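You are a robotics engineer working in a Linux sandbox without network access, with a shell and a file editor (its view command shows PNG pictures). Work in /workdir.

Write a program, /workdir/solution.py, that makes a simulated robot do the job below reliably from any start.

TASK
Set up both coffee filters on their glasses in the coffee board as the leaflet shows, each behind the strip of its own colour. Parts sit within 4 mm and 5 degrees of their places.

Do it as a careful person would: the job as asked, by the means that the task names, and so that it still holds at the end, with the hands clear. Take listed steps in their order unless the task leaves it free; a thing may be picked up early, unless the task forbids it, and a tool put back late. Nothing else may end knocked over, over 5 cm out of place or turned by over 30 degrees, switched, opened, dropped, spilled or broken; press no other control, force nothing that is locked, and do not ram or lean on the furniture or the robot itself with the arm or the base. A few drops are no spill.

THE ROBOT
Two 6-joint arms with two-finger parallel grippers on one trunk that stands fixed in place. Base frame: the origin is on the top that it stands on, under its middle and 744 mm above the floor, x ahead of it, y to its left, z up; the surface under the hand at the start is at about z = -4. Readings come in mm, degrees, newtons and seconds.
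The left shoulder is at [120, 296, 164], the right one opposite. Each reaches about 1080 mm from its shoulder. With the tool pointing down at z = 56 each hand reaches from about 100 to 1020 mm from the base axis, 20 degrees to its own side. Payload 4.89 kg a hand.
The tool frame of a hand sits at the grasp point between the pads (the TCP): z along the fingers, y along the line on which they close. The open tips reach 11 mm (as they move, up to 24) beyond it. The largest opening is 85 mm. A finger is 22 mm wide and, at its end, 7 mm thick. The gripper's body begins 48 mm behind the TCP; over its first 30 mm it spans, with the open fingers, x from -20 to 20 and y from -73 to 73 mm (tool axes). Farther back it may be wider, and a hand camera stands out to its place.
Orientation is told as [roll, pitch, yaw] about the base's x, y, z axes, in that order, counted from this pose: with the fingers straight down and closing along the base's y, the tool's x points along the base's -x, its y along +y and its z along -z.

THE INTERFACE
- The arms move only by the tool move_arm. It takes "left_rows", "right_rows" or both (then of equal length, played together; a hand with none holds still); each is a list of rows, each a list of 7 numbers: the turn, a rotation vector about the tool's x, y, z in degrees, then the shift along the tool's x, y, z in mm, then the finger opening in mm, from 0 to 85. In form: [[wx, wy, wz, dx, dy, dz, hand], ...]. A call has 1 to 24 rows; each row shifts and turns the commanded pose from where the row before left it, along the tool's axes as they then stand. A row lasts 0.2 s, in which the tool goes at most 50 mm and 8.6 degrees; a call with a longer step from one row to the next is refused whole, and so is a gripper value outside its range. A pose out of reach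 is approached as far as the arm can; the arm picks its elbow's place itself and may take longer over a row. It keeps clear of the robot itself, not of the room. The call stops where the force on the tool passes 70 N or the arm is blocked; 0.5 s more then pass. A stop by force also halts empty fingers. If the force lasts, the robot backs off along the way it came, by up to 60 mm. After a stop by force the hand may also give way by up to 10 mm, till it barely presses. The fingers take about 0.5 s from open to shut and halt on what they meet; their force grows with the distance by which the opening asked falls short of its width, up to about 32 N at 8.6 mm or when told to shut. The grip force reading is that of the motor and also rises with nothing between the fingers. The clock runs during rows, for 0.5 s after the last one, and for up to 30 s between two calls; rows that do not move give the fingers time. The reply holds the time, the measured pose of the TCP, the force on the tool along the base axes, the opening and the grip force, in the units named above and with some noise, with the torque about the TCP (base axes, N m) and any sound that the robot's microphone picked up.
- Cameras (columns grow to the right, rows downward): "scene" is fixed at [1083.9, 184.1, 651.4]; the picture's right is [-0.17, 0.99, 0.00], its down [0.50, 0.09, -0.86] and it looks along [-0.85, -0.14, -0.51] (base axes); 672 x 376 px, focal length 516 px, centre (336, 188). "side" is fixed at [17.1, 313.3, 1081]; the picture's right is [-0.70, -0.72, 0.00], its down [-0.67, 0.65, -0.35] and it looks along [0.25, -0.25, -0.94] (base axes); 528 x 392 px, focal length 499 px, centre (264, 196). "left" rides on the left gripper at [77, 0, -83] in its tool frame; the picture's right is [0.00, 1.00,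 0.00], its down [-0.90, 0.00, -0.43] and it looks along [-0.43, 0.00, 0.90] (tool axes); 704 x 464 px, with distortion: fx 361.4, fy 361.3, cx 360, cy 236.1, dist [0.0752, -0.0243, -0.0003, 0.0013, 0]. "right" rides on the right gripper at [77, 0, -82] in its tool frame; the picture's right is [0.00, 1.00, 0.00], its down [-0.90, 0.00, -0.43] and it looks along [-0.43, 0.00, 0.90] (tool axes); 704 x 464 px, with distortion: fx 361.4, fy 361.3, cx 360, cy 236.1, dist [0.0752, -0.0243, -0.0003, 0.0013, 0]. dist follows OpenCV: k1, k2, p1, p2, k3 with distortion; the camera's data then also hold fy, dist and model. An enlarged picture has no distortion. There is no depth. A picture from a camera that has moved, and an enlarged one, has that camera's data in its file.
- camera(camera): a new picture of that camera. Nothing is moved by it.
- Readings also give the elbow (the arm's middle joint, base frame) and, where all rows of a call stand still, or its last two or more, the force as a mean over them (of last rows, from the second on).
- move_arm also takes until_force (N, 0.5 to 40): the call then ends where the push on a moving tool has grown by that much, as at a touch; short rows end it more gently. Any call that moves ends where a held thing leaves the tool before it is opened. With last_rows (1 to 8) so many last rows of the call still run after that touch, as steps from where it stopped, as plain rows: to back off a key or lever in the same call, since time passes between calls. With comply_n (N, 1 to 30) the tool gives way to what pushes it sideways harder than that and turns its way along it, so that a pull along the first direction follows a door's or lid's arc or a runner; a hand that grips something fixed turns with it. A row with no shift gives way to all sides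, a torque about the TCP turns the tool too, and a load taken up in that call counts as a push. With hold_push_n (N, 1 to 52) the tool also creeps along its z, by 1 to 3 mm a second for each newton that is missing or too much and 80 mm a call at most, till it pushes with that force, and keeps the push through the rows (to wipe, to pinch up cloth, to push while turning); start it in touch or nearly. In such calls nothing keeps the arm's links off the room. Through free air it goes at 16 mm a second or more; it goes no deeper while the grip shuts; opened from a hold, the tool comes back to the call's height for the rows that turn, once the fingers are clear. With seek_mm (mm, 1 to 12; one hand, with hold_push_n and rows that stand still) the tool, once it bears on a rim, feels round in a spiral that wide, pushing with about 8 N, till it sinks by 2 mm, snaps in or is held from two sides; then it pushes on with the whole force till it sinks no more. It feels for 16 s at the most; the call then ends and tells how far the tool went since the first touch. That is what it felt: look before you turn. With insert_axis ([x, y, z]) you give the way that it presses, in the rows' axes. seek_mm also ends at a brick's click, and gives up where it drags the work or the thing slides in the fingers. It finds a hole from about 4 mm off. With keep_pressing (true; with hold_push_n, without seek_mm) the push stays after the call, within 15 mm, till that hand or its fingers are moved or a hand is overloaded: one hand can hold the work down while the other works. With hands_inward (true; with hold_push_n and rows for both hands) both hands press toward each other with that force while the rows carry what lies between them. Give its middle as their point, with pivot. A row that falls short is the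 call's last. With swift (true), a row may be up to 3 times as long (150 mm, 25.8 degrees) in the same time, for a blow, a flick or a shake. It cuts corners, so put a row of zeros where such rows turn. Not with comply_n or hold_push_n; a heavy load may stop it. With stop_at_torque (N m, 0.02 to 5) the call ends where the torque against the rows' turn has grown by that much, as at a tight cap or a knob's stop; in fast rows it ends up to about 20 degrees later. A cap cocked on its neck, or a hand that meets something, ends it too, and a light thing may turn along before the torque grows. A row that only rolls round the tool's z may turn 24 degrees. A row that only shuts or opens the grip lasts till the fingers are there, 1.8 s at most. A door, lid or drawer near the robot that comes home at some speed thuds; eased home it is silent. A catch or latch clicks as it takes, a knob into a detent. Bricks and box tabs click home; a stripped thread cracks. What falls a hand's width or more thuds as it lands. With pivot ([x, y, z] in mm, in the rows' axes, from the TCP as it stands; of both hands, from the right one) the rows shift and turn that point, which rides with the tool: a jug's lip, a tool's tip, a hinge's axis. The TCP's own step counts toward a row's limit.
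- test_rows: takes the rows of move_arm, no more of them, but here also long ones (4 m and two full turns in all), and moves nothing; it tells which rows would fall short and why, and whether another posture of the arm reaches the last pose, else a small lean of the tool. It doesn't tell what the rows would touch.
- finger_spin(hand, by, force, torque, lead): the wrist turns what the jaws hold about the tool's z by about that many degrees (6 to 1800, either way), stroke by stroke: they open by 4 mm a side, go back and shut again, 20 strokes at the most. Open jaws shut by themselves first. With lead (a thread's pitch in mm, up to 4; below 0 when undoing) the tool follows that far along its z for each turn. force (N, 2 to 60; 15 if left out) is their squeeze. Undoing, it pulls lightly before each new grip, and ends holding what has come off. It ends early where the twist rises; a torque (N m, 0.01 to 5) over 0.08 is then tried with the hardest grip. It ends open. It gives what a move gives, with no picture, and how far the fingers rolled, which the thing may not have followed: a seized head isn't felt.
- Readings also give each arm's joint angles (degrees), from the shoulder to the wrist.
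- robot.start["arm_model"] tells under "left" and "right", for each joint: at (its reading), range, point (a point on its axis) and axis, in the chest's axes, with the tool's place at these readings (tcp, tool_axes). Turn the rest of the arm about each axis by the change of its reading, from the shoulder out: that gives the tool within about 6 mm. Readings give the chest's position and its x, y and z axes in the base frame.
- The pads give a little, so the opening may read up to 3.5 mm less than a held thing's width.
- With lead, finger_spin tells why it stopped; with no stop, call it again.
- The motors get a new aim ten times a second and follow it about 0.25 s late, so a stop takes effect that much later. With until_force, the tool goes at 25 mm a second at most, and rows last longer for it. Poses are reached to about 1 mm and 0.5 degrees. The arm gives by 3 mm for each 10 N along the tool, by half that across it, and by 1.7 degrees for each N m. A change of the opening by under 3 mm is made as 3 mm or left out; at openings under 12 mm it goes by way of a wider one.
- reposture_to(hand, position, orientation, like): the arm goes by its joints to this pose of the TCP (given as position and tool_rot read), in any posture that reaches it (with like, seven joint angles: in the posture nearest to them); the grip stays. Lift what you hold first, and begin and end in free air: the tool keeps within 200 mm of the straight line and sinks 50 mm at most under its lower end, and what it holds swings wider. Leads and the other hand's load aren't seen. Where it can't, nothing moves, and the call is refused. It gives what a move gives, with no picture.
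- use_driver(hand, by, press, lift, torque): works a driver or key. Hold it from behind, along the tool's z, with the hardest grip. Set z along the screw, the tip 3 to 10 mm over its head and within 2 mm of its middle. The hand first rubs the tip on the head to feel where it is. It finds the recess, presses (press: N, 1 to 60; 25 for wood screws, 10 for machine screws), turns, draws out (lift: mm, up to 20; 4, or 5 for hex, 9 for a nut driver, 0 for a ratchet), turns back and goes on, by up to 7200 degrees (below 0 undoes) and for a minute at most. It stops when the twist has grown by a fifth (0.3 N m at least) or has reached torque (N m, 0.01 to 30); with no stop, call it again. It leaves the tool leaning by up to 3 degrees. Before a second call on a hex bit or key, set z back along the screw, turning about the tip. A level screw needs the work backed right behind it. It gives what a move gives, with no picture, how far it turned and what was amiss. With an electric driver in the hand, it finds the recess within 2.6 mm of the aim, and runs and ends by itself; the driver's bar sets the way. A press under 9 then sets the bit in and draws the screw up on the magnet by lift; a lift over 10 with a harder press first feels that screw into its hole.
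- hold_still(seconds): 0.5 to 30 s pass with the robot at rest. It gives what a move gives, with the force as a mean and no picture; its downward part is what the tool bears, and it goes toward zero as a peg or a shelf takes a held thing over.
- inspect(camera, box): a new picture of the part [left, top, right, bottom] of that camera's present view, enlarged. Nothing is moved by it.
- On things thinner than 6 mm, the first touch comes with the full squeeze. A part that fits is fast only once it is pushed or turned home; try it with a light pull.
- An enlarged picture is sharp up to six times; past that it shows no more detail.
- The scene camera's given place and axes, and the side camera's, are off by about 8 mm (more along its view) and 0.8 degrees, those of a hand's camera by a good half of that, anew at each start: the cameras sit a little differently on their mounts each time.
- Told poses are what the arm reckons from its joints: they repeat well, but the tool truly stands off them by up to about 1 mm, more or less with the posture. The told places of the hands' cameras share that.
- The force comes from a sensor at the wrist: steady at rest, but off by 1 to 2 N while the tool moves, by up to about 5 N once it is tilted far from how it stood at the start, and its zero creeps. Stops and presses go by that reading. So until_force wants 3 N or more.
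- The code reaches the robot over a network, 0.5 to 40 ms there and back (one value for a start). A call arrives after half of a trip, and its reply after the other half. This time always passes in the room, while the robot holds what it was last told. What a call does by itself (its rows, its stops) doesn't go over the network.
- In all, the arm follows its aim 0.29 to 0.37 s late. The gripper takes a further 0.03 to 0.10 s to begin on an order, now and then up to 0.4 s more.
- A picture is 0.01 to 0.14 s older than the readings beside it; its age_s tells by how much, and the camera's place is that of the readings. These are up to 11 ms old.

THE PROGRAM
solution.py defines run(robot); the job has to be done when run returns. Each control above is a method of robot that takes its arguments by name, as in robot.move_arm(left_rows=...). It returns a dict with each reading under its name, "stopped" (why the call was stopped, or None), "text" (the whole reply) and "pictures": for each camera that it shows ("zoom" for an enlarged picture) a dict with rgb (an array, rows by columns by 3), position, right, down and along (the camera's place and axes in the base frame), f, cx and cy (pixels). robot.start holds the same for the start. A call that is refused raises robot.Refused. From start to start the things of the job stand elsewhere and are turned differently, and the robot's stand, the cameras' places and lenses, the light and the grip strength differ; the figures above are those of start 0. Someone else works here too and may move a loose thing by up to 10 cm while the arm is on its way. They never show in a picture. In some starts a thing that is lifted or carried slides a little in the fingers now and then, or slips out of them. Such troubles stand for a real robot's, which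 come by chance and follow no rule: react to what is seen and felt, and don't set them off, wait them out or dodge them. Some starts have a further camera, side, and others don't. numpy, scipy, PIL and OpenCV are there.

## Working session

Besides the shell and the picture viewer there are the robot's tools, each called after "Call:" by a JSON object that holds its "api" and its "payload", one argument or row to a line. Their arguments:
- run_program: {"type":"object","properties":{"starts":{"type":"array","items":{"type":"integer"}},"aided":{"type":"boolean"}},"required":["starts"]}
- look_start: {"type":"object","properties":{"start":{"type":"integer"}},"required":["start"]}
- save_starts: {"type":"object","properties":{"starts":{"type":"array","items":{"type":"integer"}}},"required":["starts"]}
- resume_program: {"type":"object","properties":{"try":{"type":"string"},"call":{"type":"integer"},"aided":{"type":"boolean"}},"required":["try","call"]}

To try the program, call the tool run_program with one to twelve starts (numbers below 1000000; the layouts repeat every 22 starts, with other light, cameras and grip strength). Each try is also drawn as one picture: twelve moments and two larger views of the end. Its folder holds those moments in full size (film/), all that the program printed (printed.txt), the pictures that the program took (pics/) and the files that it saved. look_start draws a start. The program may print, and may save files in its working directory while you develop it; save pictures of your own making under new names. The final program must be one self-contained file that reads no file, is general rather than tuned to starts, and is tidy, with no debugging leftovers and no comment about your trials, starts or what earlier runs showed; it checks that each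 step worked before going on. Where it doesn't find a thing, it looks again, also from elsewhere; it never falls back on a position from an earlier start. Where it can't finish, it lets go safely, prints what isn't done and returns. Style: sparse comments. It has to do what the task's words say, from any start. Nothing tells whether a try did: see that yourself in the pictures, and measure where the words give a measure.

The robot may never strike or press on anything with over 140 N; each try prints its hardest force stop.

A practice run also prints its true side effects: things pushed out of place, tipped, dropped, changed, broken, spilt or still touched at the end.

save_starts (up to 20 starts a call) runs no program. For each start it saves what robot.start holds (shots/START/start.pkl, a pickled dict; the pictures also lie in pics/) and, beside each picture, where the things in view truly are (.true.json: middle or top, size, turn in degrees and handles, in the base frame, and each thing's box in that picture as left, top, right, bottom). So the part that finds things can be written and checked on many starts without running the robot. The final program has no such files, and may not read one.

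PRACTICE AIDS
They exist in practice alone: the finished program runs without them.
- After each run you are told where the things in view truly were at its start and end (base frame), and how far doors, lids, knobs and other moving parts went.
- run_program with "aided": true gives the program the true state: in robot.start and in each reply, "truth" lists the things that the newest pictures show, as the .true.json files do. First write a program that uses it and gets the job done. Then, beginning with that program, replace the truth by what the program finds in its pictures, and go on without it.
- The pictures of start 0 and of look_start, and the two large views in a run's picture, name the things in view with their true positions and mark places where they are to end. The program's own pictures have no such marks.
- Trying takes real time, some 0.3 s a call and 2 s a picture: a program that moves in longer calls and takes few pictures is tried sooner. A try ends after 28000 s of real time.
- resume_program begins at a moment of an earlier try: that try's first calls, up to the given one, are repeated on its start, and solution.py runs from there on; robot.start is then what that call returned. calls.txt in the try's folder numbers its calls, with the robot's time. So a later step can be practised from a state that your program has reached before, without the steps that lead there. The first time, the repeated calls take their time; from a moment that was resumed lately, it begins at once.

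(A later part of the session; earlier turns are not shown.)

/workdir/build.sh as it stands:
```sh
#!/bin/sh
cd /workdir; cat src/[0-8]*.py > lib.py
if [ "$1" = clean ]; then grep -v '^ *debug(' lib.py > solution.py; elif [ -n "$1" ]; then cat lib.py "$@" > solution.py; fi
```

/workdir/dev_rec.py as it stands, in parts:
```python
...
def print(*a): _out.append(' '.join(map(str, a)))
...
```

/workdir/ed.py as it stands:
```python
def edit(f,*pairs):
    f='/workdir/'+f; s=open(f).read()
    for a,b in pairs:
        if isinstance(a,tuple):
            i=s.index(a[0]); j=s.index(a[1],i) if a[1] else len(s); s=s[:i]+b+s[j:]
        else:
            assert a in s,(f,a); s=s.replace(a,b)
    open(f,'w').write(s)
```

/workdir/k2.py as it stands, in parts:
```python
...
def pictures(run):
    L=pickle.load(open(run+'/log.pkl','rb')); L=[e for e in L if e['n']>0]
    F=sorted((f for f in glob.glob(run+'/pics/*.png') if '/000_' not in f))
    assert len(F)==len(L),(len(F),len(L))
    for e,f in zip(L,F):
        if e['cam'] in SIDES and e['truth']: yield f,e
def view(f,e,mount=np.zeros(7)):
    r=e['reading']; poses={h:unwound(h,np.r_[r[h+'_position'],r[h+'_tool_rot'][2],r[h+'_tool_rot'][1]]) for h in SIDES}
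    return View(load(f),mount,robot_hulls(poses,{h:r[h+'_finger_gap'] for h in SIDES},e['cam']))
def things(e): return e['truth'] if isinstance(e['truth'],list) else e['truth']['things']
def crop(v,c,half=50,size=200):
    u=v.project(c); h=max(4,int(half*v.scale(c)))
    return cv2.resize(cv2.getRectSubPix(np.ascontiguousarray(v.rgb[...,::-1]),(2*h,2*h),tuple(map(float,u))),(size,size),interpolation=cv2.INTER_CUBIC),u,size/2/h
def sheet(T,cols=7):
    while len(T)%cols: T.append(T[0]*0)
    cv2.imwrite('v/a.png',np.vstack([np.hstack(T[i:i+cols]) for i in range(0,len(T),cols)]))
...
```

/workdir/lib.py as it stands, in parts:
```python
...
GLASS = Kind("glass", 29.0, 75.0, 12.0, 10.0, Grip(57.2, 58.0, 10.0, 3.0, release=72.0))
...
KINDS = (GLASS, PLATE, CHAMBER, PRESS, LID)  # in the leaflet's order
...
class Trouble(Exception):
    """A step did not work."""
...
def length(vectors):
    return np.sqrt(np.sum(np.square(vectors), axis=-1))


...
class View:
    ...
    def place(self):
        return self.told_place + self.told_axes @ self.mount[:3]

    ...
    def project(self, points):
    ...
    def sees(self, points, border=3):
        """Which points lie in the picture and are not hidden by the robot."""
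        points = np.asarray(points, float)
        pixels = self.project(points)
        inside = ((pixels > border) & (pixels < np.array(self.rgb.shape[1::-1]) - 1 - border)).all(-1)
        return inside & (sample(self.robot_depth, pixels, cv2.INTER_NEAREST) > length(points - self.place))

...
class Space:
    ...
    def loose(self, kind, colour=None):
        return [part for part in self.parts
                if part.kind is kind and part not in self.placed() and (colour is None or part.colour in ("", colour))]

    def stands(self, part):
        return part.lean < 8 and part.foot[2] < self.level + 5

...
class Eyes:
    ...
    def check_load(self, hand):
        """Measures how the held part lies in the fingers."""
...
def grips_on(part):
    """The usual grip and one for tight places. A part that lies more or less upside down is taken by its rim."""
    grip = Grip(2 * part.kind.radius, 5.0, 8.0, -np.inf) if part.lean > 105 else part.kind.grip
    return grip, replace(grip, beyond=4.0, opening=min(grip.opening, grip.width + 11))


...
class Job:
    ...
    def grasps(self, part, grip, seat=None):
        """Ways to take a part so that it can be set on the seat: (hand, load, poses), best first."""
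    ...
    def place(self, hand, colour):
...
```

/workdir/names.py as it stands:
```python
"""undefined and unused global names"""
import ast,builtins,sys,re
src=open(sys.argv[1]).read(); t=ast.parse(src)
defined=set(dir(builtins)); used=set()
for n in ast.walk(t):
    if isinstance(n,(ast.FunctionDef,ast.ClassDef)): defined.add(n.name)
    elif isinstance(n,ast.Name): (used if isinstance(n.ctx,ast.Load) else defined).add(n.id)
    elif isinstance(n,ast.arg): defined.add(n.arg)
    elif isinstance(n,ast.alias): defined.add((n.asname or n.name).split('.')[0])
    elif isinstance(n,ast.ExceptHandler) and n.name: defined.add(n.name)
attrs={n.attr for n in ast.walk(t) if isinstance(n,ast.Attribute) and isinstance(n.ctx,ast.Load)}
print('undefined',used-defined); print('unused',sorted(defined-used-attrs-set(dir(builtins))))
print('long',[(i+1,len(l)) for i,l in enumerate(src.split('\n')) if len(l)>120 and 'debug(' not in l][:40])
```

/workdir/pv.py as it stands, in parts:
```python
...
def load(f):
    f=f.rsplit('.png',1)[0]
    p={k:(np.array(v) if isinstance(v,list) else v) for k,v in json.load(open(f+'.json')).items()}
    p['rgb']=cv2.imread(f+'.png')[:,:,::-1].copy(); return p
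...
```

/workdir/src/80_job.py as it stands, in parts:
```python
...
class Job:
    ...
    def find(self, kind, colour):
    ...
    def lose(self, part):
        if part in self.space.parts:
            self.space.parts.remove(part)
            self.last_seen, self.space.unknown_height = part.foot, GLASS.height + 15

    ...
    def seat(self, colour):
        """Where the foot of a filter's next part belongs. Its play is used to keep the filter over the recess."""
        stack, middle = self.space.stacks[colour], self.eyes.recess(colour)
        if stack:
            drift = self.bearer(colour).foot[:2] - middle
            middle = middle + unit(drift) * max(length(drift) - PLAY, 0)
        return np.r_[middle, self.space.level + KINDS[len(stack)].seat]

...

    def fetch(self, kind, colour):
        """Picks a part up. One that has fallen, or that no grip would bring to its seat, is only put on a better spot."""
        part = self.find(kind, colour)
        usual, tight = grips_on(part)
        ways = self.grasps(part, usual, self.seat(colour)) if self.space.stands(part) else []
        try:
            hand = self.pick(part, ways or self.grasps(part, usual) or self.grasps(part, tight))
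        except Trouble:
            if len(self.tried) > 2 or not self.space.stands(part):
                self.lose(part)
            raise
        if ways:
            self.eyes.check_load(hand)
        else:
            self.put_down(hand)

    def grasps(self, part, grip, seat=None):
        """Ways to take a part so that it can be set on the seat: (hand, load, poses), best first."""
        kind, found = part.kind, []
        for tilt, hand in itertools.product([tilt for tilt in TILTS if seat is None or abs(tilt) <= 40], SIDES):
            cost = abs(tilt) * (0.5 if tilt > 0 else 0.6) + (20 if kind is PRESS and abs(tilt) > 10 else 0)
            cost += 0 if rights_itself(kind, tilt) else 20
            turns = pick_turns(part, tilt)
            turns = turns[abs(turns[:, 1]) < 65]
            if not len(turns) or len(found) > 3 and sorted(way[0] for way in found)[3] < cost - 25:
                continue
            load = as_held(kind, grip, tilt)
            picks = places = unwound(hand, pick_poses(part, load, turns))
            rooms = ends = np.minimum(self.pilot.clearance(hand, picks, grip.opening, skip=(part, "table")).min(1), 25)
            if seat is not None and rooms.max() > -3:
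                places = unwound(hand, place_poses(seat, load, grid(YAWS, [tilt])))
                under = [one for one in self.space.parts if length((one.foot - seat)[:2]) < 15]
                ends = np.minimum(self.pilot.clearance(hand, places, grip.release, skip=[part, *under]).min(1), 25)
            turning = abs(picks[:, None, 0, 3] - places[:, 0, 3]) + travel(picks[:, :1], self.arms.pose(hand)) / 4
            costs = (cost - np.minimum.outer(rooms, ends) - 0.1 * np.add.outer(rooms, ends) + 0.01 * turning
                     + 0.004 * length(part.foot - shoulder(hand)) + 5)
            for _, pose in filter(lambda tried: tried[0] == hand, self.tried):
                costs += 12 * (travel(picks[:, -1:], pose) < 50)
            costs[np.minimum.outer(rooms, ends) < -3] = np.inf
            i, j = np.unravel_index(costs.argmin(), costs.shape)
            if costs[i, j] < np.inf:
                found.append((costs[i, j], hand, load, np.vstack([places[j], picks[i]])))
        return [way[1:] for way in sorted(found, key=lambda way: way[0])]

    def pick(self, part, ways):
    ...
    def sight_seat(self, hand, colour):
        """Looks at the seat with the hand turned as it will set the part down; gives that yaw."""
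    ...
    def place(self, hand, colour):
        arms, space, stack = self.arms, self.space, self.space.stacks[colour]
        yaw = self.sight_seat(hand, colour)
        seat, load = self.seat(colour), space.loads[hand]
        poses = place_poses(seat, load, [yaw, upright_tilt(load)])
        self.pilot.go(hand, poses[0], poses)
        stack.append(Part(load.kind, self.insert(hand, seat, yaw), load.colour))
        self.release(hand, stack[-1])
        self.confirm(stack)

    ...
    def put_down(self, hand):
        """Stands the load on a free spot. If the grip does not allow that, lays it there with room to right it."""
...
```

```bash
cd /workdir && sed -n 1,30p src/50_outline.py; cat > m3.py <<'E'
from lib import *
import pickle
J,p=pickle.load(open('case321.pkl','rb'))
K={k.name:k for k in KINDS}
for q in J.space.parts: q.kind=K[q.kind.name]
print(J.space.board,J.space.leaflet,p.middle)
for q in J.space.parts: print(q.kind.name,q.colour,q.foot.round(),round(length(q.middle-p.middle)))
near=sorted(J.space.parts,key=lambda q:length(q.middle-p.middle))[1]
J.space.parts.remove(near)
for g in grips_on(p): print([(h,w[-1].round()) for h,_,w in J.grasps(p,g)][:3])
E
python m3.py
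```

```text
# ---------------------------------------------------------------- outlines

# Circular edges (radius, height, face): face is 1 where the edge bounds an upper face, -1 for a lower one.
# The first is the rim by which the part is located.
CIRCLES = {GLASS: [(28.9, 74.5, 1), (26.4, 74.5, 1)],
           PLATE: [(39.9, 20.7, 1), (38.2, 20.7, 1), (28.1, 17.7, 1)],
           CHAMBER: [(23.7, 52.3, 1), (27.3, 54.3, 1), (25.7, 0.5, -1)],
           PRESS: [(22.9, 3.5, 1), (5.7, 31.0, 1)],
           LID: [(29.3, 7.0, 1), (7.8, 25.0, 1), (7.5, 15.0, -1)]}
# Walls (radius and height below, radius and height above).
WALLS = {GLASS: (25.5, 0, 28.6, 73), PLATE: (39.5, 10, 39.7, 21), CHAMBER: (26.2, 0, 26.2, 52),
         PRESS: (5.8, 18, 5.8, 31), LID: (7.9, 15, 7.9, 25)}
COMPASS = heading(np.arange(0.0, 360, 10))


def rim_height(kind):
    return CIRCLES[kind][0][1]


def rim_of(part):
    return part.foot + rim_height(part.kind) * part.axis


def part_outline(kind, circles, feet, axes, eye, spacing):
    """Edge points, their tangents and whether they face the eye, for many poses of a part."""
    feet, axes = np.broadcast_arrays(np.atleast_2d(feet), axes)
    high = np.sum((eye - feet) * axes, 1)[:, None]
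    toward = eye - feet - high * axes + 1e-6
[271.47461421 134.02524004  -6.80021015 -88.55307665] [518.65073931 244.30357836  -6.99935344 -90.77157897] [390.39713221 132.8816683   20.18036267]
press gold [181. 623.  -7.] 533
press silver [389. 193.  -7.] 61
lid silver [462. 297.  -7.] 179
lid gold [ 315. -240.   -7.] 381
chamber silver [227. 328.  -7.] 255
glass  [269. 198.   5.] 140
glass  [273.  68.   5.] 136
plate silver [270. 198.  71.] 150
plate gold [273.  68.  71.] 148
chamber gold [363. 132.  20.] 0
[('left', array([410., 133.,  29.,   1.,  29.])), ('right', array([410., 133.,  29.,   1.,  29.])), ('left', array([ 406.,  133.,   31., -179.,   -9.]))]
[('left', array([413., 133.,  35.,   1.,  29.])), ('right', array([413., 133.,  35.,   1.,  29.])), ('left', array([ 407.,  133.,   37., -179.,   -9.]))]
```

```bash
cd /workdir && cat > e.py <<'E'
from ed import edit
edit('src/80_job.py',
(("    def fetch(self, kind, colour):","    def grasps(self, part"),'''    def fetch(self, kind, colour):
        """Picks a part up. One that has fallen, or that no grip would bring to its seat, is only shifted."""
        part = self.find(kind, colour)
        ways = self.grasps(part, kind.grip, self.seat(colour)) if self.space.stands(part) else []
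        try:
            if ways:
                self.eyes.check_load(self.pick(part, ways))
            else:
                self.shift(part)
        except Trouble:
            if len(self.tried) > 2 or not self.space.stands(part):
                self.lose(part)
            raise

    def shift(self, part):
        """Puts a part on a better spot or, where no hand gets at it, a loose one beside it."""
        apart = {one: length(one.middle - part.middle) for kind in KINDS for one in self.space.loose(kind)}
        for one in sorted(apart, key=apart.get):
            for grip in grips_on(one):
                if apart[one] < 110 and (ways := self.grasps(one, grip)):
                    return self.put_down(self.pick(one, ways))
        self.lose(part)
        raise Trouble("there is no room for the fingers")

'''),
("""        yaw = self.sight_seat(hand, colour)
""","""        if space.loads[hand].kind is not GLASS and space.loads[hand].colour != colour:
            raise Trouble("the part in the hand is not known to be this one")
        yaw = self.sight_seat(hand, colour)
"""))
E
python e.py && grep -n "def shift" -A16 src/80_job.py; cat dev_drop.py dev_dropy.py g6.py
```

```text
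219:    def shift(self, part):
220-        """Puts a part on a better spot or, where no hand gets at it, a loose one beside it."""
221-        apart = {one: length(one.middle - part.middle) for kind in KINDS for one in self.space.loose(kind)}
222-        for one in sorted(apart, key=apart.get):
223-            for grip in grips_on(one):
224-                if apart[one] < 110 and (ways := self.grasps(one, grip)):
225-                    return self.put_down(self.pick(one, ways))
226-        self.lose(part)
227-        raise Trouble("there is no room for the fingers")
228-
229-    def grasps(self, part, grip, seat=None):
230-        """Ways to take a part so that it can be set on the seat: (hand, load, poses), best first."""
231-        kind, found = part.kind, []
232-        for tilt, hand in itertools.product([tilt for tilt in TILTS if seat is None or abs(tilt) <= 40], SIDES):
233-            cost = abs(tilt) * (0.5 if tilt > 0 else 0.6) + (20 if kind is PRESS and abs(tilt) > 10 else 0)
234-            cost += 0 if rights_itself(kind, tilt) else 20
235-            turns = pick_turns(part, tilt)


DROP = dict(armed=False, rng=None)
_play = Arms.play
def play(self, hand, rows, **o):
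    if DROP['armed'] and not o and length(np.array(rows)[:, 3:6]).sum() > 5:
        k = DROP['rows']; DROP['rows'] -= len(rows)
        if k < len(rows):
            DROP['armed'] = False
            rows = [list(r) for r in rows[:k + 2]]
            for r in rows[k:]: r[6] = min(85.0, self.gap(hand) + 8)
            with suppress(Trouble): _play(self, hand, rows)
            debug('  DROP at', self.pose(hand).round())
            raise Trouble('it slipped out of the fingers')
    return _play(self, hand, rows, **o)
Arms.play = play


_fetch = Job.fetch
ONCE = dict(done=set(), rng=None)
def fetch(self, kind, colour):
    rng = ONCE['rng'] = ONCE['rng'] or np.random.default_rng(int(abs(self.space.board[0]) * 1000))
    DROP['armed'] = False
    _fetch(self, kind, colour)
    if self.space.loads and (kind, colour) not in ONCE['done'] and rng.random() < 0.5:
        DROP.update(armed=True, rows=int(rng.integers(2, 14)))
    ONCE['done'].add((kind, colour))
Job.fetch = fetch
import glob,sys,numpy as np,re
from g2 import final,K
for run in sorted(glob.glob(f'runs/{sys.argv[1]}*')):
    try: rec,T=final(run)
    except Exception as e: print(run,e); continue
    out=open(run+'/out.txt').read()
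    print(run[5:],' '.join(f"{np.linalg.norm(T[c,k][0]-rec[c]):.1f}{'T' if T[c,k][1] else ''}" if (c,k) in T else '---' for c in rec for k in K), out.strip().split('\n')[-1])
    for l in out.split('\n'):
        if l and not re.match(r"  insert|.* call \d+ t |real",l): print('     ',l[:140])
```

```bash
cd /workdir && ./build.sh dev_rec.py dev_drop.py dev_dropy.py && python names.py lib.py
```

```text
undefined {'debug'}
unused ['_']
long [(681, 122), (759, 122), (760, 121), (860, 122), (870, 125), (908, 121), (1285, 121), (1311, 121), (1315, 121)]
```

Call:
{"api": "run_program", "payload": {
  "starts": [324,325,326,327,328,329],
  "aided": true
}}

```text
start 324: the program ran to its end; ended at 1719 s after 1007 calls; force stops 0; side effects: none; picture: runs/029_start324/film.png
truly, at the start (base frame, mm): coffee glass middle [239.0, 108.0, 31.0], turned -128.0 degrees; silver filter plate middle [51.0, -157.0, 4.0], turned 23.0 degrees; silver filter chamber middle [389.0, 130.0, 21.0], turned 8.0 degrees; silver filter press middle [36.0, -287.0, 9.0], turned 77.0 degrees; silver filter lid middle [85.0, 194.0, 7.0], turned 7.0 degrees; coffee glass middle [404.0, -303.0, 31.0], turned -60.0 degrees; gold filter plate middle [387.0, -140.0, 4.0], turned 159.0 degrees; gold filter chamber middle [307.0, -340.0, 21.0], turned -130.0 degrees; gold filter press middle [204.0, 260.0, 9.0], turned 6.0 degrees; gold filter lid middle [310.0, -473.0, 7.0], turned 176.0 degrees; coffee filter leaflet middle [604.0, -106.0, 126.0], turned -91.0 degrees; coffee board middle [252.0, -108.0, 4.0], turned -91.0 degrees
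truly, at the end (base frame, mm): coffee glass middle [268.0, -62.0, 43.0], turned 19.0 degrees; silver filter plate middle [340.0, -122.0, 9.0], turned 83.0 degrees; silver filter chamber middle [488.0, -153.0, 20.0], turned -2.0 degrees; silver filter press middle [36.0, -287.0, 9.0], turned 77.0 degrees; silver filter lid middle [85.0, 194.0, 7.0], turned 7.0 degrees; coffee glass middle [251.0, -173.0, 43.0], turned -70.0 degrees; gold filter plate middle [250.0, -175.0, 82.0], turned 96.0 degrees; gold filter chamber middle [307.0, -340.0, 21.0], turned -130.0 degrees; gold filter press middle [204.0, 260.0, 9.0], turned 6.0 degrees; gold filter lid middle [310.0, -473.0, 7.0], turned 176.0 degrees

start 325: the program ran to its end; ended at 1436 s after 924 calls; force stops 0; side effects: none; picture: runs/029_start325/film.png
truly, at the start (base frame, mm): coffee glass middle [300.0, 150.0, 29.0], turned 129.0 degrees; silver filter plate middle [211.0, -369.0, 2.0], turned -122.0 degrees; silver filter chamber middle [326.0, 269.0, 19.0], turned 89.0 degrees; silver filter press middle [353.0, -143.0, 8.0], turned -79.0 degrees; silver filter lid middle [193.0, 141.0, 5.0], turned 177.0 degrees; coffee glass middle [316.0, -250.0, 29.0], turned -89.0 degrees; gold filter plate middle [49.0, 166.0, 2.0], turned -171.0 degrees; gold filter chamber middle [65.0, -111.0, 19.0], turned 56.0 degrees; gold filter press middle [169.0, 260.0, 8.0], turned -102.0 degrees; gold filter lid middle [254.0, -520.0, 5.0], turned 42.0 degrees; coffee filter leaflet middle [568.0, -126.0, 124.0], turned -85.0 degrees
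truly, at the end (base frame, mm): coffee glass middle [248.0, 26.0, 41.0], turned 108.0 degrees; silver filter plate middle [248.0, 26.0, 80.0], turned -72.0 degrees; silver filter chamber middle [248.0, 26.0, 109.0], turned -161.0 degrees; silver filter press middle [247.0, 25.0, 116.0], turned 46.0 degrees; silver filter lid middle [248.0, 26.0, 144.0], turned 177.0 degrees; coffee glass middle [239.0, -103.0, 41.0], turned -98.0 degrees; gold filter plate middle [241.0, -102.0, 80.0], turned -110.0 degrees; gold filter chamber middle [241.0, -102.0, 109.0], turned 84.0 degrees; gold filter lid middle [241.0, -102.0, 144.0], turned -129.0 degrees; coffee board middle [244.0, -39.0, 3.0], turned -94.0 degrees; coffee filter leaflet middle [569.0, -126.0, 124.0], turned -85.0 degrees

start 326: the simulator could not run this start; take another

start 327: the program ran to its end; ended at 944 s after 648 calls; force stops 0; side effects: none; picture: runs/029_start327/film.png
truly, at the start (base frame, mm): coffee glass middle [366.0, 108.0, 34.0], turned 123.0 degrees; silver filter plate middle [64.0, -276.0, 7.0], turned 101.0 degrees; silver filter chamber middle [396.0, -48.0, 24.0], turned -35.0 degrees; silver filter press middle [284.0, -417.0, 13.0], turned -149.0 degrees; silver filter lid middle [169.0, 210.0, 10.0], turned -82.0 degrees; coffee glass middle [410.0, -246.0, 34.0], turned -97.0 degrees; gold filter plate middle [135.0, 72.0, 7.0], turned 47.0 degrees; gold filter chamber middle [158.0, -581.0, 24.0], turned -138.0 degrees; gold filter press middle [143.0, -84.0, 13.0], turned -67.0 degrees; gold filter lid middle [400.0, -515.0, 10.0], turned -123.0 degrees; coffee filter leaflet middle [606.0, -98.0, 130.0], turned -94.0 degrees
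truly, at the end (base frame, mm): coffee glass middle [259.0, -184.0, 46.0], turned 173.0 degrees; silver filter plate middle [271.0, -53.0, 85.0], turned 81.0 degrees; silver filter chamber middle [271.0, -54.0, 114.0], turned -55.0 degrees; silver filter press middle [271.0, -54.0, 121.0], turned 86.0 degrees; silver filter lid middle [271.0, -54.0, 149.0], turned 38.0 degrees; coffee glass middle [271.0, -54.0, 46.0], turned -136.0 degrees; gold filter plate middle [259.0, -183.0, 85.0], turned 156.0 degrees; gold filter chamber middle [258.0, -183.0, 114.0], turned 152.0 degrees; gold filter press middle [257.0, -183.0, 121.0], turned 18.0 degrees; gold filter lid middle [258.0, -183.0, 149.0], turned 43.0 degrees; coffee board middle [264.0, -119.0, 8.0], turned -96.0 degrees; coffee filter leaflet middle [606.0, -98.0, 130.0], turned -94.0 degrees

start 328: the program ran to its end; ended at 569 s after 435 calls; force stops 0; side effects: none; picture: runs/029_start328/film.png
truly, at the start (base frame, mm): coffee glass middle [281.0, 122.0, 30.0], turned 37.0 degrees; silver filter plate middle [126.0, -583.0, 3.0], turned 42.0 degrees; silver filter chamber middle [387.0, 28.0, 20.0], turned -117.0 degrees; silver filter press middle [310.0, -411.0, 8.0], turned -41.0 degrees; silver filter lid middle [316.0, 225.0, 6.0], turned -19.0 degrees; coffee glass middle [121.0, -274.0, 30.0], turned 75.0 degrees; gold filter plate middle [507.0, 229.0, 3.0], turned -33.0 degrees; gold filter chamber middle [363.0, -141.0, 20.0], turned -117.0 degrees; gold filter press middle [131.0, 99.0, 8.0], turned -63.0 degrees; gold filter lid middle [313.0, -316.0, 6.0], turned -154.0 degrees; coffee filter leaflet middle [522.0, -214.0, 125.0], turned -104.0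 degrees
truly, at the end (base frame, mm): coffee glass middle [233.0, -15.0, 42.0], turned -23.0 degrees; silver filter plate middle [232.0, -15.0, 81.0], turned -18.0 degrees; silver filter chamber middle [232.0, -15.0, 110.0], turned -116.0 degrees; silver filter lid middle [232.0, -15.0, 145.0], turned -20.0 degrees; coffee glass middle [201.0, -142.0, 42.0], turned 94.0 degrees; gold filter plate middle [201.0, -141.0, 81.0], turned 80.0 degrees; gold filter chamber middle [201.0, -141.0, 110.0], turned -126.0 degrees; gold filter press middle [200.0, -141.0, 116.0], turned -13.0 degrees; gold filter lid middle [201.0, -141.0, 145.0], turned 126.0 degrees; coffee board middle [217.0, -78.0, 3.0], turned -104.0 degrees; coffee filter leaflet middle [522.0, -214.0, 125.0], turned -104.0 degrees

start 329: the program ran to its end; ended at 809 s after 589 calls; force stops 0; side effects: none; picture: runs/029_start329/film.png
truly, at the start (base frame, mm): coffee glass middle [322.0, 123.0, 37.0], turned -99.0 degrees; silver filter plate middle [110.0, -220.0, 10.0], turned -40.0 degrees; silver filter chamber middle [207.0, 157.0, 27.0], turned 58.0 degrees; silver filter press middle [147.0, -99.0, 15.0], turned -146.0 degrees; silver filter lid middle [131.0, 24.0, 13.0], turned -151.0 degrees; coffee glass middle [229.0, -319.0, 37.0], turned -117.0 degrees; gold filter plate middle [391.0, 30.0, 10.0], turned -5.0 degrees; gold filter chamber middle [357.0, -324.0, 27.0], turned 114.0 degrees; gold filter press middle [151.0, 280.0, 15.0], turned -123.0 degrees; gold filter lid middle [227.0, -470.0, 13.0], turned 27.0 degrees; coffee filter leaflet middle [575.0, -71.0, 132.0], turned -102.0 degrees; coffee board middle [267.0, -56.0, 10.0], turned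 -93.0 degrees
truly, at the end (base frame, mm): coffee glass middle [270.0, 9.0, 49.0], turned -83.0 degrees; silver filter plate middle [270.0, 10.0, 88.0], turned -164.0 degrees; silver filter chamber middle [269.0, 10.0, 117.0], turned 38.0 degrees; silver filter press middle [269.0, 10.0, 123.0], turned 173.0 degrees; silver filter lid middle [270.0, 10.0, 152.0], turned -102.0 degrees; coffee glass middle [264.0, -120.0, 49.0], turned 152.0 degrees; gold filter plate middle [264.0, -120.0, 88.0], turned 42.0 degrees; gold filter chamber middle [264.0, -121.0, 117.0], turned 21.0 degrees; gold filter lid middle [264.0, -121.0, 152.0], turned -19.0 degrees; coffee board middle [267.0, -56.0, 10.0], turned -93.0 degrees; coffee filter leaflet middle [575.0, -71.0, 132.0], turned -102.0 degrees
```

```bash
cd /workdir && python g6.py 029 | grep -v -e test_rows -e "heard: thud" -e "slipped out" | cut -c1-130 | head -120
```

```text
029_start324 1.3 0.9 0.1 --- --- 0.1 2.2 --- --- --- real 1669 cpu 424
      The glass of the silver filter: it is not where it was.
      The glass of the silver filter: it is not where it was.
        DROP at [292.   2. 146.  50.   0.]
        examined [265.  20.  16.] 3 -> [285.   5.  53.] 1  0.64
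        pick [285.   5.  53.] [-0.02  0.    1.  ] 0.64 [('right', [-90.0, 0.0])] 73
        put_down 0 84
        DROP at [ 128. -142.  107.  -29.   10.]
        examined [  94. -146.    4.] 3 -> [  94. -147.    5.] 1  0.74
        DROP at [254. -42. 176.  70.   0.]
        examined [ -78. -703.   16.] 3 -> [ -22. -736.   34.] 104  0.3
        examined [ 682. -718.   16.] 3 -> [ 654. -746.   40.] 69  0.22
        examined [-106. -354.   16.] 3 -> [-101. -394.   36.] 56  0.29
        examined [-105. -132.   16.] 3 -> [-117. -122.   26.] 92  0.27
        examined [ 726. -359.   16.] 3 -> [ 754. -373.   21.] 81  0.27
        examined [  72. -748.   16.] 3 -> [  81. -778.   32.] 104  0.24
        examined [ 729. -419.   16.] 3 -> [ 757. -404.   18.] 89  0.25
        examined [ -78. -702.   16.] 3 -> [ -37. -739.   24.] 105  0.3
        examined [ 685. -719.   16.] 3 -> [ 656. -746.   41.] 70  0.22
        examined [ 737. -496.   16.] 3 -> [ 750. -477.   22.] 87  0.19
        examined [ 282. -739.   16.] 3 -> [ 316. -706.   18.] 91  0.24
        examined [ 627. -739.   16.] 3 -> [ 570. -761.   23.] 101  0.24
        examined [-106. -133.   16.] 3 -> [-118. -149.   23.] 92  0.25
        examined [-112.  136.   16.] 3 -> [-112.  175.   18.] 90  0.27
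        examined [ 732. -551.   16.] 3 -> [ 733. -580.   30.] 105  0.3
        examined [ 727. -656.   16.] 3 -> [ 730. -648.   56.] 115  0.26
        examined [ 225. -748.   16.] 3 -> [ 264. -716.   20.] 90  0.28
        examined [-93. -67.  16.] 3 -> [-118.  -97.   21.] 89  0.24
        examined [304.  11.  16.] 3 -> [284.  -9.  20.] 95  0.33
        examined [  71. -746.   16.] 3 -> [  84. -775.   23.] 103  0.24
        examined [738. 152.  16.] 3 -> [756. 112.  31.] 90  0.24
        examined [-85. 382.  16.] 3 -> [-99. 356.  41.] 59  0.27
        examined [ 721. -399.   16.] 3 -> [ 762. -415.   18.] 90  0.25
        examined [ 159. -741.   16.] 3 -> [ 218. -709.   26.] 89  0.27
        examined [735. 384.  16.] 2 -> [787. 366.  42.] 90  0.37
        examined [ 228. -748.   16.] 3 -> [ 269. -716.   19.] 90  0.28
        examined [ -90. -711.   16.] 3 -> [ -52. -741.   22.] 99  0.27
        examined [ 696. -706.   16.] 3 -> [ 673. -724.   43.] 95  0.29
        examined [ -92. -132.   16.] 3 -> [ -52. -148.   25.] 68  0.2
        examined [-96. -67.  16.] 3 -> [-119. -115.   20.] 88  0.24
        examined [  71. -748.   16.] 3 -> [  88. -777.   23.] 103  0.24
        examined [737. 188.  16.] 3 -> [691. 152.  27.] 59  0.23
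        examined [-98. 297.  16.] 3 -> [-104.  328.   56.] 61  0.25
        examined [208.  12.  16.] 3 -> [225. -14.  18.] 88  0.37
        examined [-90. 367.  16.] 3 -> [-89. 371.  27.] 61  0.32
      Stopped: the chamber of the silver filter is nowhere to be seen. Not in place: the chamber of the silver filter, the chamber
029_start325 0.6 0.6 0.6 1.7 0.6 1.0 2.4 2.4 2.4 2.4 real 1400 cpu 279
        DROP at [ 240. -104.   88.  -60.   -0.]
        DROP at [150.  34. 199. 113.  10.]
        examined [143.  30.   3.] 3 -> [142.  30.   4.] 1  0.82
        put_down 0 171
        DROP at [ 120. -104.  133. -206.  -10.]
        examined [  64. -114.   20.] 3 -> [  64. -114.   21.] 1  0.89
        DROP at [252.  26. 216.  10.  10.]
        examined [238. -54.  14.] 3 -> [245. -78.  29.] 121  0.21
        examined [411. -74.  14.] 3 -> [419. -86.   9.] 108  0.33
        examined [ 158. -314.   14.] 3 -> [ 128. -325.   23.] 63  0.27
        examined [ 693. -384.   14.] 3 -> [ 660. -355.    3.] 126  0.23
        examined [  73. -662.   14.] 3 -> [  83. -670.    9.] 117  0.22
        examined [-107. -624.   14.] 3 -> [-112. -598.    8.] 111  0.25
        examined [  76. -732.   14.] 3 -> [  93. -710.    2.] 123  0.19
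        examined [-121.  -51.   14.] 3 -> [-109.  -42.   17.] 66  0.29
        examined [-83. 237.  14.] 3 -> [-86. 247.  18.] 54  0.18
        examined [-120. -128.   14.] 3 -> [-103. -148.   35.] 82  0.26
        examined [-110. -258.   14.] 3 -> [ -95. -296.   13.] 109  0.27
        examined [ 235. -466.   14.] 3 -> [ 247. -498.   20.] 50  0.31
        examined [-68. 429.  14.] 3 -> [-81. 394.  15.] 75  0.3
        examined [ 161. -159.   14.] 3 -> [ 196. -134.   13.] 85  0.37
        examined [-181. -291.   14.] 3 -> [-159. -308.   35.] 69  0.19
        examined [-189. -414.   14.] 2 -> [-176. -373.   22.] 68  0.24
        examined [ 496. -689.   14.] 3 -> [ 503. -700.   12.] 99  0.21
        examined [ 661. -662.   14.] 3 -> [ 641. -682.   23.] 83  0.28
        examined [-130.  106.   14.] 2 -> [-104.   85.   30.] 67  0.3
        examined [-73. 374.  14.] 2 -> [-88. 346.  19.] 80  0.35
        examined [ 166. -671.   14.] 3 -> [ 185. -686.   10.] 97  0.25
        examined [-136. -713.   14.] 3 -> [-129. -693.   13.] 100  0.17
        examined [397. -74.  14.] 3 -> [417. -85.   5.] 122  0.51
        pick [417. -85.   5.] [ 0.58 -0.62 -0.53] 0.51 [('right', [133.0, -22.0])] 680
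        put_down 100 695
        DROP at [120.  86. 600. -60.   0.]
        DROP at [ 254. -466.  328.  -15.   10.]
        examined [ 271. -478.   14.] 3 -> [ 260. -488.    4.] 179  0.88
        pick [ 260. -488.    4.] [ 0.   -0.01 -1.  ] 0.88 [('right', [-120.0, -40.0])] 830
        put_down 140 842
        examined [ 303. -271.   14.] 3 -> [ 292. -278.    7.] 136  0.83
        pick [ 292. -278.    7.] [ 0.23 -0.65 -0.72] 0.83 [('right', [110.0, -36.0])] 862
        put_down 100 874
        examined [ 303. -265.    6.] 3 -> [ 303. -266.    5.] 1  0.94
029_start327 0.4 1.4 0.4 0.4 0.4 1.8 1.9 1.0 0.7 1.0 real 879 cpu 103
        DROP at [271. -53. 116. -60.   0.]
        examined [266. -85.  19.] 3 -> [276. -74.  56.] 0  0.66
        pick [276. -74.  56.] [-0.01  0.    1.  ] 0.66 [('right', [60.0, 0.0])] 71
        put_down 0 82
      The plate of the gold filter: it is not where it was.
        DROP at [136.  72. 124. -10.  10.]
        examined [133.  60.   8.] 3 -> [133.  60.   8.] 2  0.84
      The press of the silver filter: it is not where it was.
        DROP at [ 316. -178.  279.  -30.    1.]
        examined [ 335. -173.   19.] 3 -> [ 338. -173.   10.] 122  0.6
        pick [ 338. -173.   10.] [-0.84 -0.11 -0.54] 0.6 [('left', [-173.0, -18.0])] 347
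        put_down -140 359
        examined [ 401. -163.   19.] 3 -> [ 409. -164.   10.] 121  0.49
        pick [ 409. -164.   10.] [-0.18 -0.84 -0.51] 0.49 [('left', [78.0, -31.0])] 377
        put_down 90 388
        DROP at [ 243. -162.  230.   70.   -0.]
        examined [ 219. -113.   19.] 3 -> [ 219. -126.   36.] 3  0.77
        pick [ 219. -126.   36.] [ 0.04 -0.03  1.  ] 0.77 [('left', [-190.0, 20.0])] 457
        put_down 23 468
        DROP at [ 304. -248.  244.   -0.    0.]
        examined [ 344. -277.   19.] 3 -> [ 334. -266.   12.] 140  0.85
        pick [ 334. -266.   12.] [-0.57 -0.31 -0.76] 0.85 [('right', [29.0, -10.0])] 571
        put_down 130 583
        examined [ 392. -152.   19.] 3 -> [ 409. -159.   12.] 139  0.87
        pick [ 409. -159.   12.] [-0.14 -0.64 -0.76] 0.87 [('right', [78.0, -39.0])] 601
        put_down 100 612
029_start328 0.3 0.7 0.7 1.2 0.7 1.0 0.3 0.3 1.3 0.3 real 569 cpu 65
        DROP at [ 189. -572.  198.  -81.   25.]
        examined [ 135. -606.    3.] 3 -> [ 135. -605.    4.] 1  0.81
        DROP at [411. 101. 104. -14.  -0.]
        examined [417. 123.   3.] 3 -> [416. 122.   3.] 1  0.9
```

```bash
cd /workdir && python g6.py 029 | grep -v -e test_rows -e "heard: thud" -e "slipped out" | cut -c1-130 | tail -n +121; cat > m4.py <<'E'
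from k2 import *
T=[]
for run,name,lo,hi,mx in (('runs/029_start324','silver filter chamber',240,2000,14),('runs/029_start325','press',0,690,14)):
    n=0
    for f,e in pictures(run):
        v=view(f,e); c=[t for t in things(e) if name in t['name'] and t['tilt']>60 and v.sees(np.array(t['centre']))]
        if c and lo<e['n']<hi and n<mx and (length(v.place-c[0]['centre'])<450):
            im=crop(v,np.array(c[0]['centre']),70 if 'chamber' in name else 45)[0]; cv2.putText(im,f"{e['n']} {e['where'][-3]}",(3,14),0,.5,(0,255,255)); T.append(im); n+=1
    while len(T)%7: T.append(T[0]*0)
sheet(T)
E
python m4.py
```

```text
        DROP at [214.  60. 324.  13.  14.]
        examined [307. 284.   8.] 3 -> [290. 285.   5.] 122  0.75
        pick [290. 285.   5.] [ 0.19  0.83 -0.53] 0.75 [('left', [-103.0, -42.0])] 324
        put_down 80 333
029_start329 0.4 1.2 1.8 1.8 1.2 1.0 1.0 0.4 1.4 0.4 real 792 cpu 97
        DROP at [270.  10.  97.  40.   0.]
      The plate of the silver filter: it is not where it was.
        DROP at [ 183. -147.  120.  -23.    0.]
        examined [ 152. -176.   10.] 3 -> [ 152. -176.   11.] 0  0.84
        DROP at [ 392.   31.  226. -160.  -10.]
        examined [402.  40.  10.] 3 -> [401.  40.  10.] 1  0.83
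        DROP at [ 276. -183.  225.  -81.    0.]
        examined [ 356. -224.   21.] 3 -> [ 385. -233.   26.] 89  0.75
        pick [ 385. -233.   26.] [ 0.97 -0.25  0.02] 0.75 [('right', [166.0, 11.0])] 289
        put_down 100 300
        examined [ 312. -304.   21.] 3 -> [ 331. -327.   26.] 88  0.71
        pick [ 331. -327.   26.] [ 0.64 -0.77  0.04] 0.71 [('right', [-51.0, 48.0])] 319
        put_down -40 330
        examined [ 320. -299.   27.] 3 -> [ 320. -300.   27.] 0  0.92
        DROP at [207.  81. 197.  60.  -0.]
        examined [196. 129.  15.] 3 -> [193. 134.  12.] 122  0.75
        pick [193. 134.  12.] [-0.24  0.81 -0.53] 0.75 [('right', [-74.0, -32.0])] 442
        put_down 90 456
        DROP at [474. 301. 625.   4.   0.]
        DROP at [ 266. -314.  182.  -25.   20.]
        examined [ 251. -355.   13.] 3 -> [ 250. -355.   13.] 0  0.94
```

View /workdir/v/a.png

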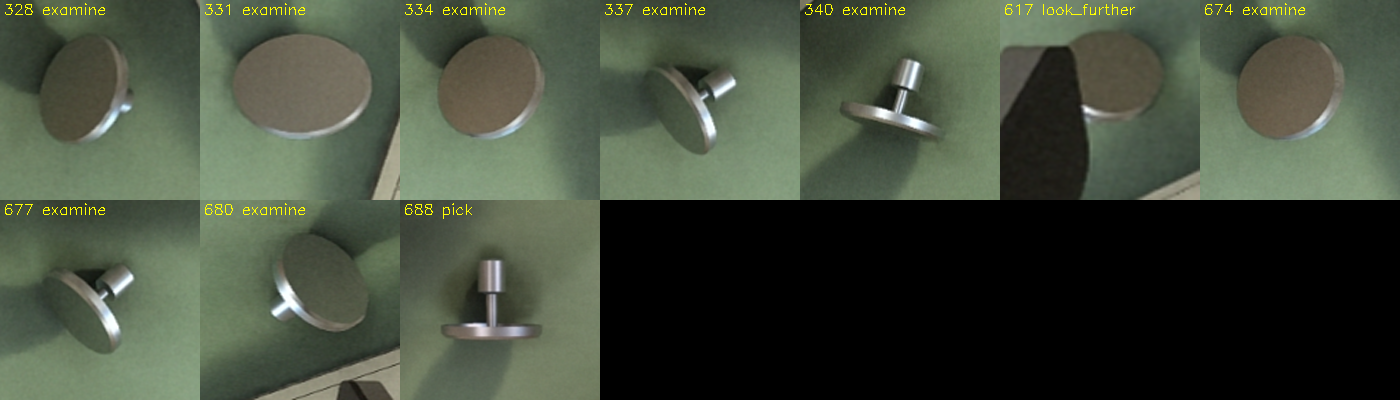

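```bash
cd /workdir && sed -n 30,126p src/50_outline.py; cat > m4.py <<'E'
from k2 import *
T=[]
for f,e in pictures('runs/029_start324'):
    if e['n']>150:
        c=[t for t in things(e) if 'silver filter chamber' in t['name']]
        v=view(f,e); p=np.array([488,-153,20.]); u=v.project(p)
        if 20<u[0]<680 and 20<u[1]<440 and len(T)<14 and e['n']>200:
            print(e['n'],[(t['centre'],t['tilt']) for t in c],v.sees(p),v.place.round())
            im=crop(v,p,80)[0]; cv2.putText(im,f"{e['n']} {e['where'][-3]}",(3,14),0,.5,(0,255,255)); T.append(im)
sheet(T)
E
python m4.py
```

```text
    toward = eye - feet - high * axes + 1e-6
    out = length(toward)[:, None]
    points, tangents, shown = [], [], []
    for radius, height, face in circles:
        angles = np.linspace(0, 360, int(2 * np.pi * radius / spacing), endpoint=False)
        ring = radius * heading(angles) + height * UP
        points.append(np.broadcast_to(ring, (len(feet), *ring.shape)))
        tangents.append(np.broadcast_to(heading(angles + 90), points[-1].shape))
        shown.append((face * (high - height) > 0) | (ring[:, 0] * out > radius ** 2) | (kind is GLASS))
    r0, h0, r1, h1 = WALLS[kind]
    shares = np.linspace(0.1, 0.9, int((h1 - h0) / spacing / 1.5) + 1)[:, None]
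    for side in (-1, 1):
        limb = heading(side * np.degrees(np.arccos(np.minimum(r1 / out, 1))))
        points.append((r0 + (r1 - r0) * shares) * limb + (h0 + (h1 - h0) * shares) * UP)
        tangents.append(np.broadcast_to(unit((r1 - r0) * limb + (h1 - h0) * UP), points[-1].shape))
        shown.append(np.broadcast_to(np.clip(2 * (out - r1) / np.hypot(out, high), 0, 1), points[-1].shape[:2]))
    points, tangents, shown = (np.concatenate(column, 1) for column in (points, tangents, shown))
    for radius, height, _ in circles * (kind is not GLASS):
        t = (height - points[..., 2]) / (high - points[..., 2] + 1e-6)
        crossing = np.hypot(points[..., 0] + t * (out - points[..., 0]), points[..., 1] * (1 - t))
        shown = shown * ~((t > 0) & (t < 1) & (crossing < radius - 0.5) & (abs(height - points[..., 2]) > 5))
    frames = np.stack([unit(toward), np.cross(axes, unit(toward)), axes], 1)
    return feet[:, None] + points @ frames, tangents @ frames, shown


def board_outline(frames, eye):
    def rectangle(middle, half, sides=range(4)):
        for k in sides:
            normal, tangent = heading(90.0 * k), heading(90.0 * k + 90)
            for offset in np.arange(3 - half[1 - k % 2], half[1 - k % 2] - 2, 4):
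                yield middle + half[k % 2] * normal + offset * tangent, tangent

    local = into_frame(frames[0], eye)
    edges = [*rectangle(BOARD[2] * UP, BOARD),
             *rectangle(0 * UP, BOARD, [k for k in range(4) if local @ heading(90.0 * k) > BOARD[k % 2] + 20])]
    for x in (-RECESS_X, RECESS_X):
        edges += rectangle(np.array([x, STRIP_Y, BOARD[2]]), STRIP)
        edges += [([x, 0, BOARD[2]] + RECESS_RADIUS * heading(a), heading(a + 90)) for a in np.arange(0.0, 360, 8)]
    points, tangents = np.array(edges).swapaxes(0, 1)
    return (from_frame(frames[:, None], points), from_frame(frames[:, None] * [0, 0, 0, 1], tangents),
            np.ones((len(frames), len(points))))


def edge_match(view, outline, blur):
    """For each outline: how strong the edges under it are, which share of it they bear out, which share is seen."""
    points, tangents, shown = outline
    pixels = view.project(points)
    dx, dy = np.moveaxis(unit(view.project(points + tangents) - pixels), -1, 0)
    trace, cosine, sine = np.moveaxis(sample(view.slopes(blur), pixels), -1, 0)
    across = (cosine * (dy * dy - dx * dx) - 2 * sine * dx * dy) / (trace + FAINT ** 2)
    agreement = np.maximum(across, 0) ** 3
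    seen = shown * view.sees(points)
    total = np.maximum(seen.sum(1), 0.3 * shown.sum(1))
    return ((seen * agreement * trace ** 0.3).sum(1) / total, (seen * agreement).sum(1) / total,
            seen.sum(1) / shown.sum(1))


def sight_frame(view, point, radius):
    """Steps that move a thing's outline by about a pixel: two across the line of sight and one along it."""
    ray = point - view.place
    right = unit(np.cross(view.axes[:, 1], ray))
    return np.array([right, np.cross(unit(ray), right), ray / radius]) / view.scale(point)


def fit_part(view, kind, foot, reach):
    """Fits an upright part within reach of a guess."""
    rim = foot + rim_height(kind) * UP
    steps, scale = sight_frame(view, rim, kind.radius), view.scale(rim)
    limits = np.array([reach + 2, reach + 2, 0.04 * kind.radius]) * scale

    def moved(shifts):
        return foot + np.clip(shifts, -limits, limits) @ steps

    def match(shifts, blur=0.8, spacing=3.0):
        return edge_match(view, part_outline(kind, CIRCLES[kind], moved(shifts), UP, view.place, spacing), blur)

    coarse = 0.8 if reach * scale < 9 else 1.6
    offsets = spaced(reach * scale, 1.8 * coarse)
    guesses = best_of(lambda shifts: match(shifts, coarse, 6.0)[0], grid(offsets, offsets, [0]), 2)
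    best = climb_from(lambda shifts: match(shifts)[0], guesses, [coarse] * 3)
    return Part(kind, moved(best), support=match(best[None])[1][0])


def fit_board(view, frame, reach):
    """Fits the board near a guess. Gives its frame and the share of its edges that the picture bears out."""
    steps, scale = np.eye(4), view.scale(frame[:3])
    steps[:3, :3] = sight_frame(view, frame[:3] + BOARD[2] * UP, 100.0)
    steps[3] *= 0.6 / scale
    best = np.zeros(4)
    for blur, stride, rounds in ((4.0, reach * scale / 3, 3), (1.6, 2.0, 2), (0.8, 0.8, 5)):
        def score(shifts):
            return edge_match(view, board_outline(frame + shifts @ steps, view.place), blur)[0]

        best, _ = climb(score, best, [stride] * 4, rounds)
    frame = frame + best @ steps
    _, support, seen = edge_match(view, board_outline(frame[None], view.place), 0.8)
    return frame, support[0] * (seen[0] > 0.4)
203 [([389.0, 130.0, 21.0], 0)] True [ 237. -160.  230.]
211 [([389.0, 130.0, 21.0], 0)] False [ 191. -122.  209.]
230 [([389.0, 130.0, 21.0], 0)] True [ 271. -119.  536.]
277 [([254.0, -43.0, 111.0], 0)] True [ 251. -190.  297.]
294 [([254.0, -43.0, 111.0], 0)] True [ 249. -250.  269.]
324 [([254.0, -43.0, 111.0], 0)] True [338. -77. 536.]
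359 [([254.0, -43.0, 111.0], 0)] True [604. 285. 534.]
397 [([254.0, -43.0, 111.0], 0)] True [ 718. -372.  515.]
400 [([254.0, -43.0, 111.0], 0)] True [ 390. -439.  536.]
419 [([254.0, -43.0, 111.0], 0)] True [  56. -188.  537.]
431 [([254.0, -43.0, 111.0], 0)] True [ 351. -140.  405.]
517 [([254.0, -43.0, 111.0], 0)] True [ 282. -136.  405.]
520 [([254.0, -43.0, 111.0], 0)] True [ 280. -134.  534.]
523 [([254.0, -43.0, 111.0], 0)] True [370. 106. 535.]
```

View /workdir/v/a.png

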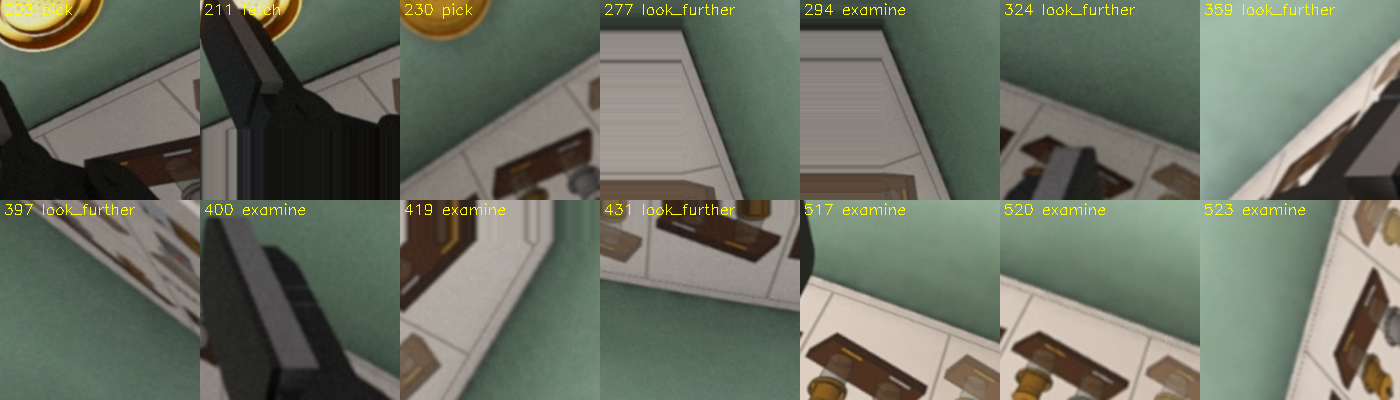

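```bash
cd /workdir && cat src/70_arms.py | sed -n 1,108p; cat > m5.py <<'E'
import pickle,numpy as np
R=pickle.load(open('runs/029_start324/replies.pkl','rb')); last=None
for n,(nm,k,o) in enumerate(R):
    T=o.get('truth'); 
    if 'heard' in o['text'] and n>250: print(n,'heard',o.get('left_position'),o.get('right_position'),o.get('stopped'))
    if T and n>250 and o.get('pictures'):
        c=[(t['centre'],t['tilt']) for t in (T if isinstance(T,list) else T['things']) if 'silver filter chamber' in t['name']]
        if c and c!=last: print(n,c); last=c
E
python m5.py
```

```text
# ---------------------------------------------------------------- moving

class Arms:
    """The robot's controls, in terms of poses."""

    def __init__(self, robot):
        self.robot, self.reading = robot, robot.start
        self.orders = {hand: min(85.0, self.gap(hand)) for hand in SIDES}

    def gap(self, hand):
        return float(self.reading[f"{hand}_finger_gap"])

    def frame(self, hand):
        turn = Rotation.from_euler("xyz", self.reading[f"{hand}_tool_rot"], degrees=True)
        return np.array(self.reading[f"{hand}_position"], float), turn.as_matrix() * [-1, 1, -1]

    def pose(self, hand):
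        _, tilt, yaw = self.reading[f"{hand}_tool_rot"]
        return unwound(hand, np.r_[self.reading[f"{hand}_position"], yaw, tilt])

    def rows(self, hand, poses):
        place, axes = self.frame(hand)
        rows = []
        for pose in poses:
            turn = Rotation.from_matrix(axes.T @ tool_axes(pose)).as_rotvec(degrees=True)
            rows.append(np.r_[turn, (pose[:3] - place) @ axes, self.orders[hand]].tolist())
            place, axes = pose[:3], tool_axes(pose)
        return rows

    def send(self, control, hand, rows, **options):
        try:
            return control(**{f"{hand}_rows": rows}, **options)
        except self.robot.Refused as refusal:
            raise NoWay(f"a move of the {hand} arm was refused ({refusal})") from refusal

    def play(self, hand, rows, **options):
        """Runs rows and tells why they were stopped, if they were."""
        self.reading = self.send(self.robot.move_arm, hand, rows, **options)
        if "left the tool" in (self.reading["stopped"] or ""):
            raise Trouble("it slipped out of the fingers")
        return self.reading["stopped"]

    def rest(self, hand, rows=3):
        """Holds a hand still; gives the force and the torque on it."""
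        self.play(hand, [[0.0] * 6 + [self.orders[hand]]] * rows)
        return np.array([self.reading[f"{hand}_wrist_force"], self.reading[f"{hand}_ft_torque"]], float)

    def reaches(self, hand, path):
        """Asks the controller whether it can follow a path that begins at the present pose."""
        path = np.array(path)
        marks = np.linspace(0, len(path) - 1, 24 // (len(path) - 1) * (len(path) - 1) + 1)[1:]
        poses = np.stack([np.interp(marks, np.arange(len(path)), column) for column in path.T], -1)
        return "fall short" not in self.send(self.robot.test_rows, hand, self.rows(hand, poses))["text"]

    def follow(self, hand, path, step=40.0):
        """Moves along a path, easing in and out of each leg."""
        calls = [[]]
        for a, b in zip(path, path[1:]):
            steps = max(length(b[:3] - a[:3]) / step, length(b[3:] - a[3:]) / 7.2)
            pieces = int(np.ceil(steps / 21))
            for piece in range(pieces):
                count = int(np.ceil(steps / pieces)) + (2 if steps > 0.4 else 0)
                speeds = np.minimum(1, np.minimum(np.arange(count), np.arange(count)[::-1]) / 2 + 0.25)
                leg = list(a + (b - a) * ((piece + np.cumsum(speeds) / speeds.sum()) / pieces)[:, None])
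                if len(calls[-1]) + count > 24:
                    calls.append([])
                calls[-1] += leg
        for poses in filter(None, calls):
            way = np.array([self.pose(hand), *poses])
            stopped, here = self.play(hand, self.rows(hand, poses)), self.pose(hand)
            if stopped or length(self.rows(hand, way[-1:])[0][:6]) > 10:
                self.back_off(hand, way[max(travel(way, here).argmin() - 2, 0)])
                raise Bump(hand, here) if stopped else NoWay(f"the {hand} arm falls short")

    def back_off(self, hand, pose, count=12):
        """Goes to a pose nearby, however the hand has come to stand."""
        turn, shift = np.reshape(self.rows(hand, [pose])[0][:6], (2, 3)) / count
        shifts = Rotation.from_rotvec(-np.outer(range(count), turn), degrees=True).apply(shift)
        self.play(hand, [np.r_[turn, step, self.orders[hand]].tolist() for step in shifts])

    def settle(self, hand, pose):
        """Takes out what is left of the error after a move."""
        for _ in range(3):
            row = self.rows(hand, [pose])[0]
            if length(row[:3]) < 0.25 and length(row[3:6]) < 0.3:
                break
            self.follow(hand, [self.pose(hand), unwound(hand, pose)])
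        if length((self.pose(hand) - pose)[:3]) > 2:
            raise NoWay(f"the {hand} arm falls short")

    def feel(self, hand, pose, force=4.0, step=4.0):
        """Moves slowly toward a pose; tells whether a touch ended the move."""
        while True:
            here = self.pose(hand)
            count = int(length(pose[:3] - here[:3]) / step) + 1
            poses = np.linspace(here, unwound(hand, pose), count + 1)[1:25]
            if self.play(hand, self.rows(hand, poses), until_force=force):
                return True
            if count <= 24:
                return False

    def fingers(self, hand, gap):
        if gap != self.orders[hand]:
            self.orders[hand] = float(gap)
            self.rest(hand)
        return self.gap(hand)
252 [([254.0, -43.0, 111.0], 0)]
665 [([226.0, -72.0, 111.0], 22)]
668 [([230.0, -68.0, 112.0], 19)]
672 [([253.0, -43.0, 111.0], 0)]
978 [([458.0, -156.0, 20.0], 88)]
983 [([488.0, -153.0, 20.0], 88)]
```

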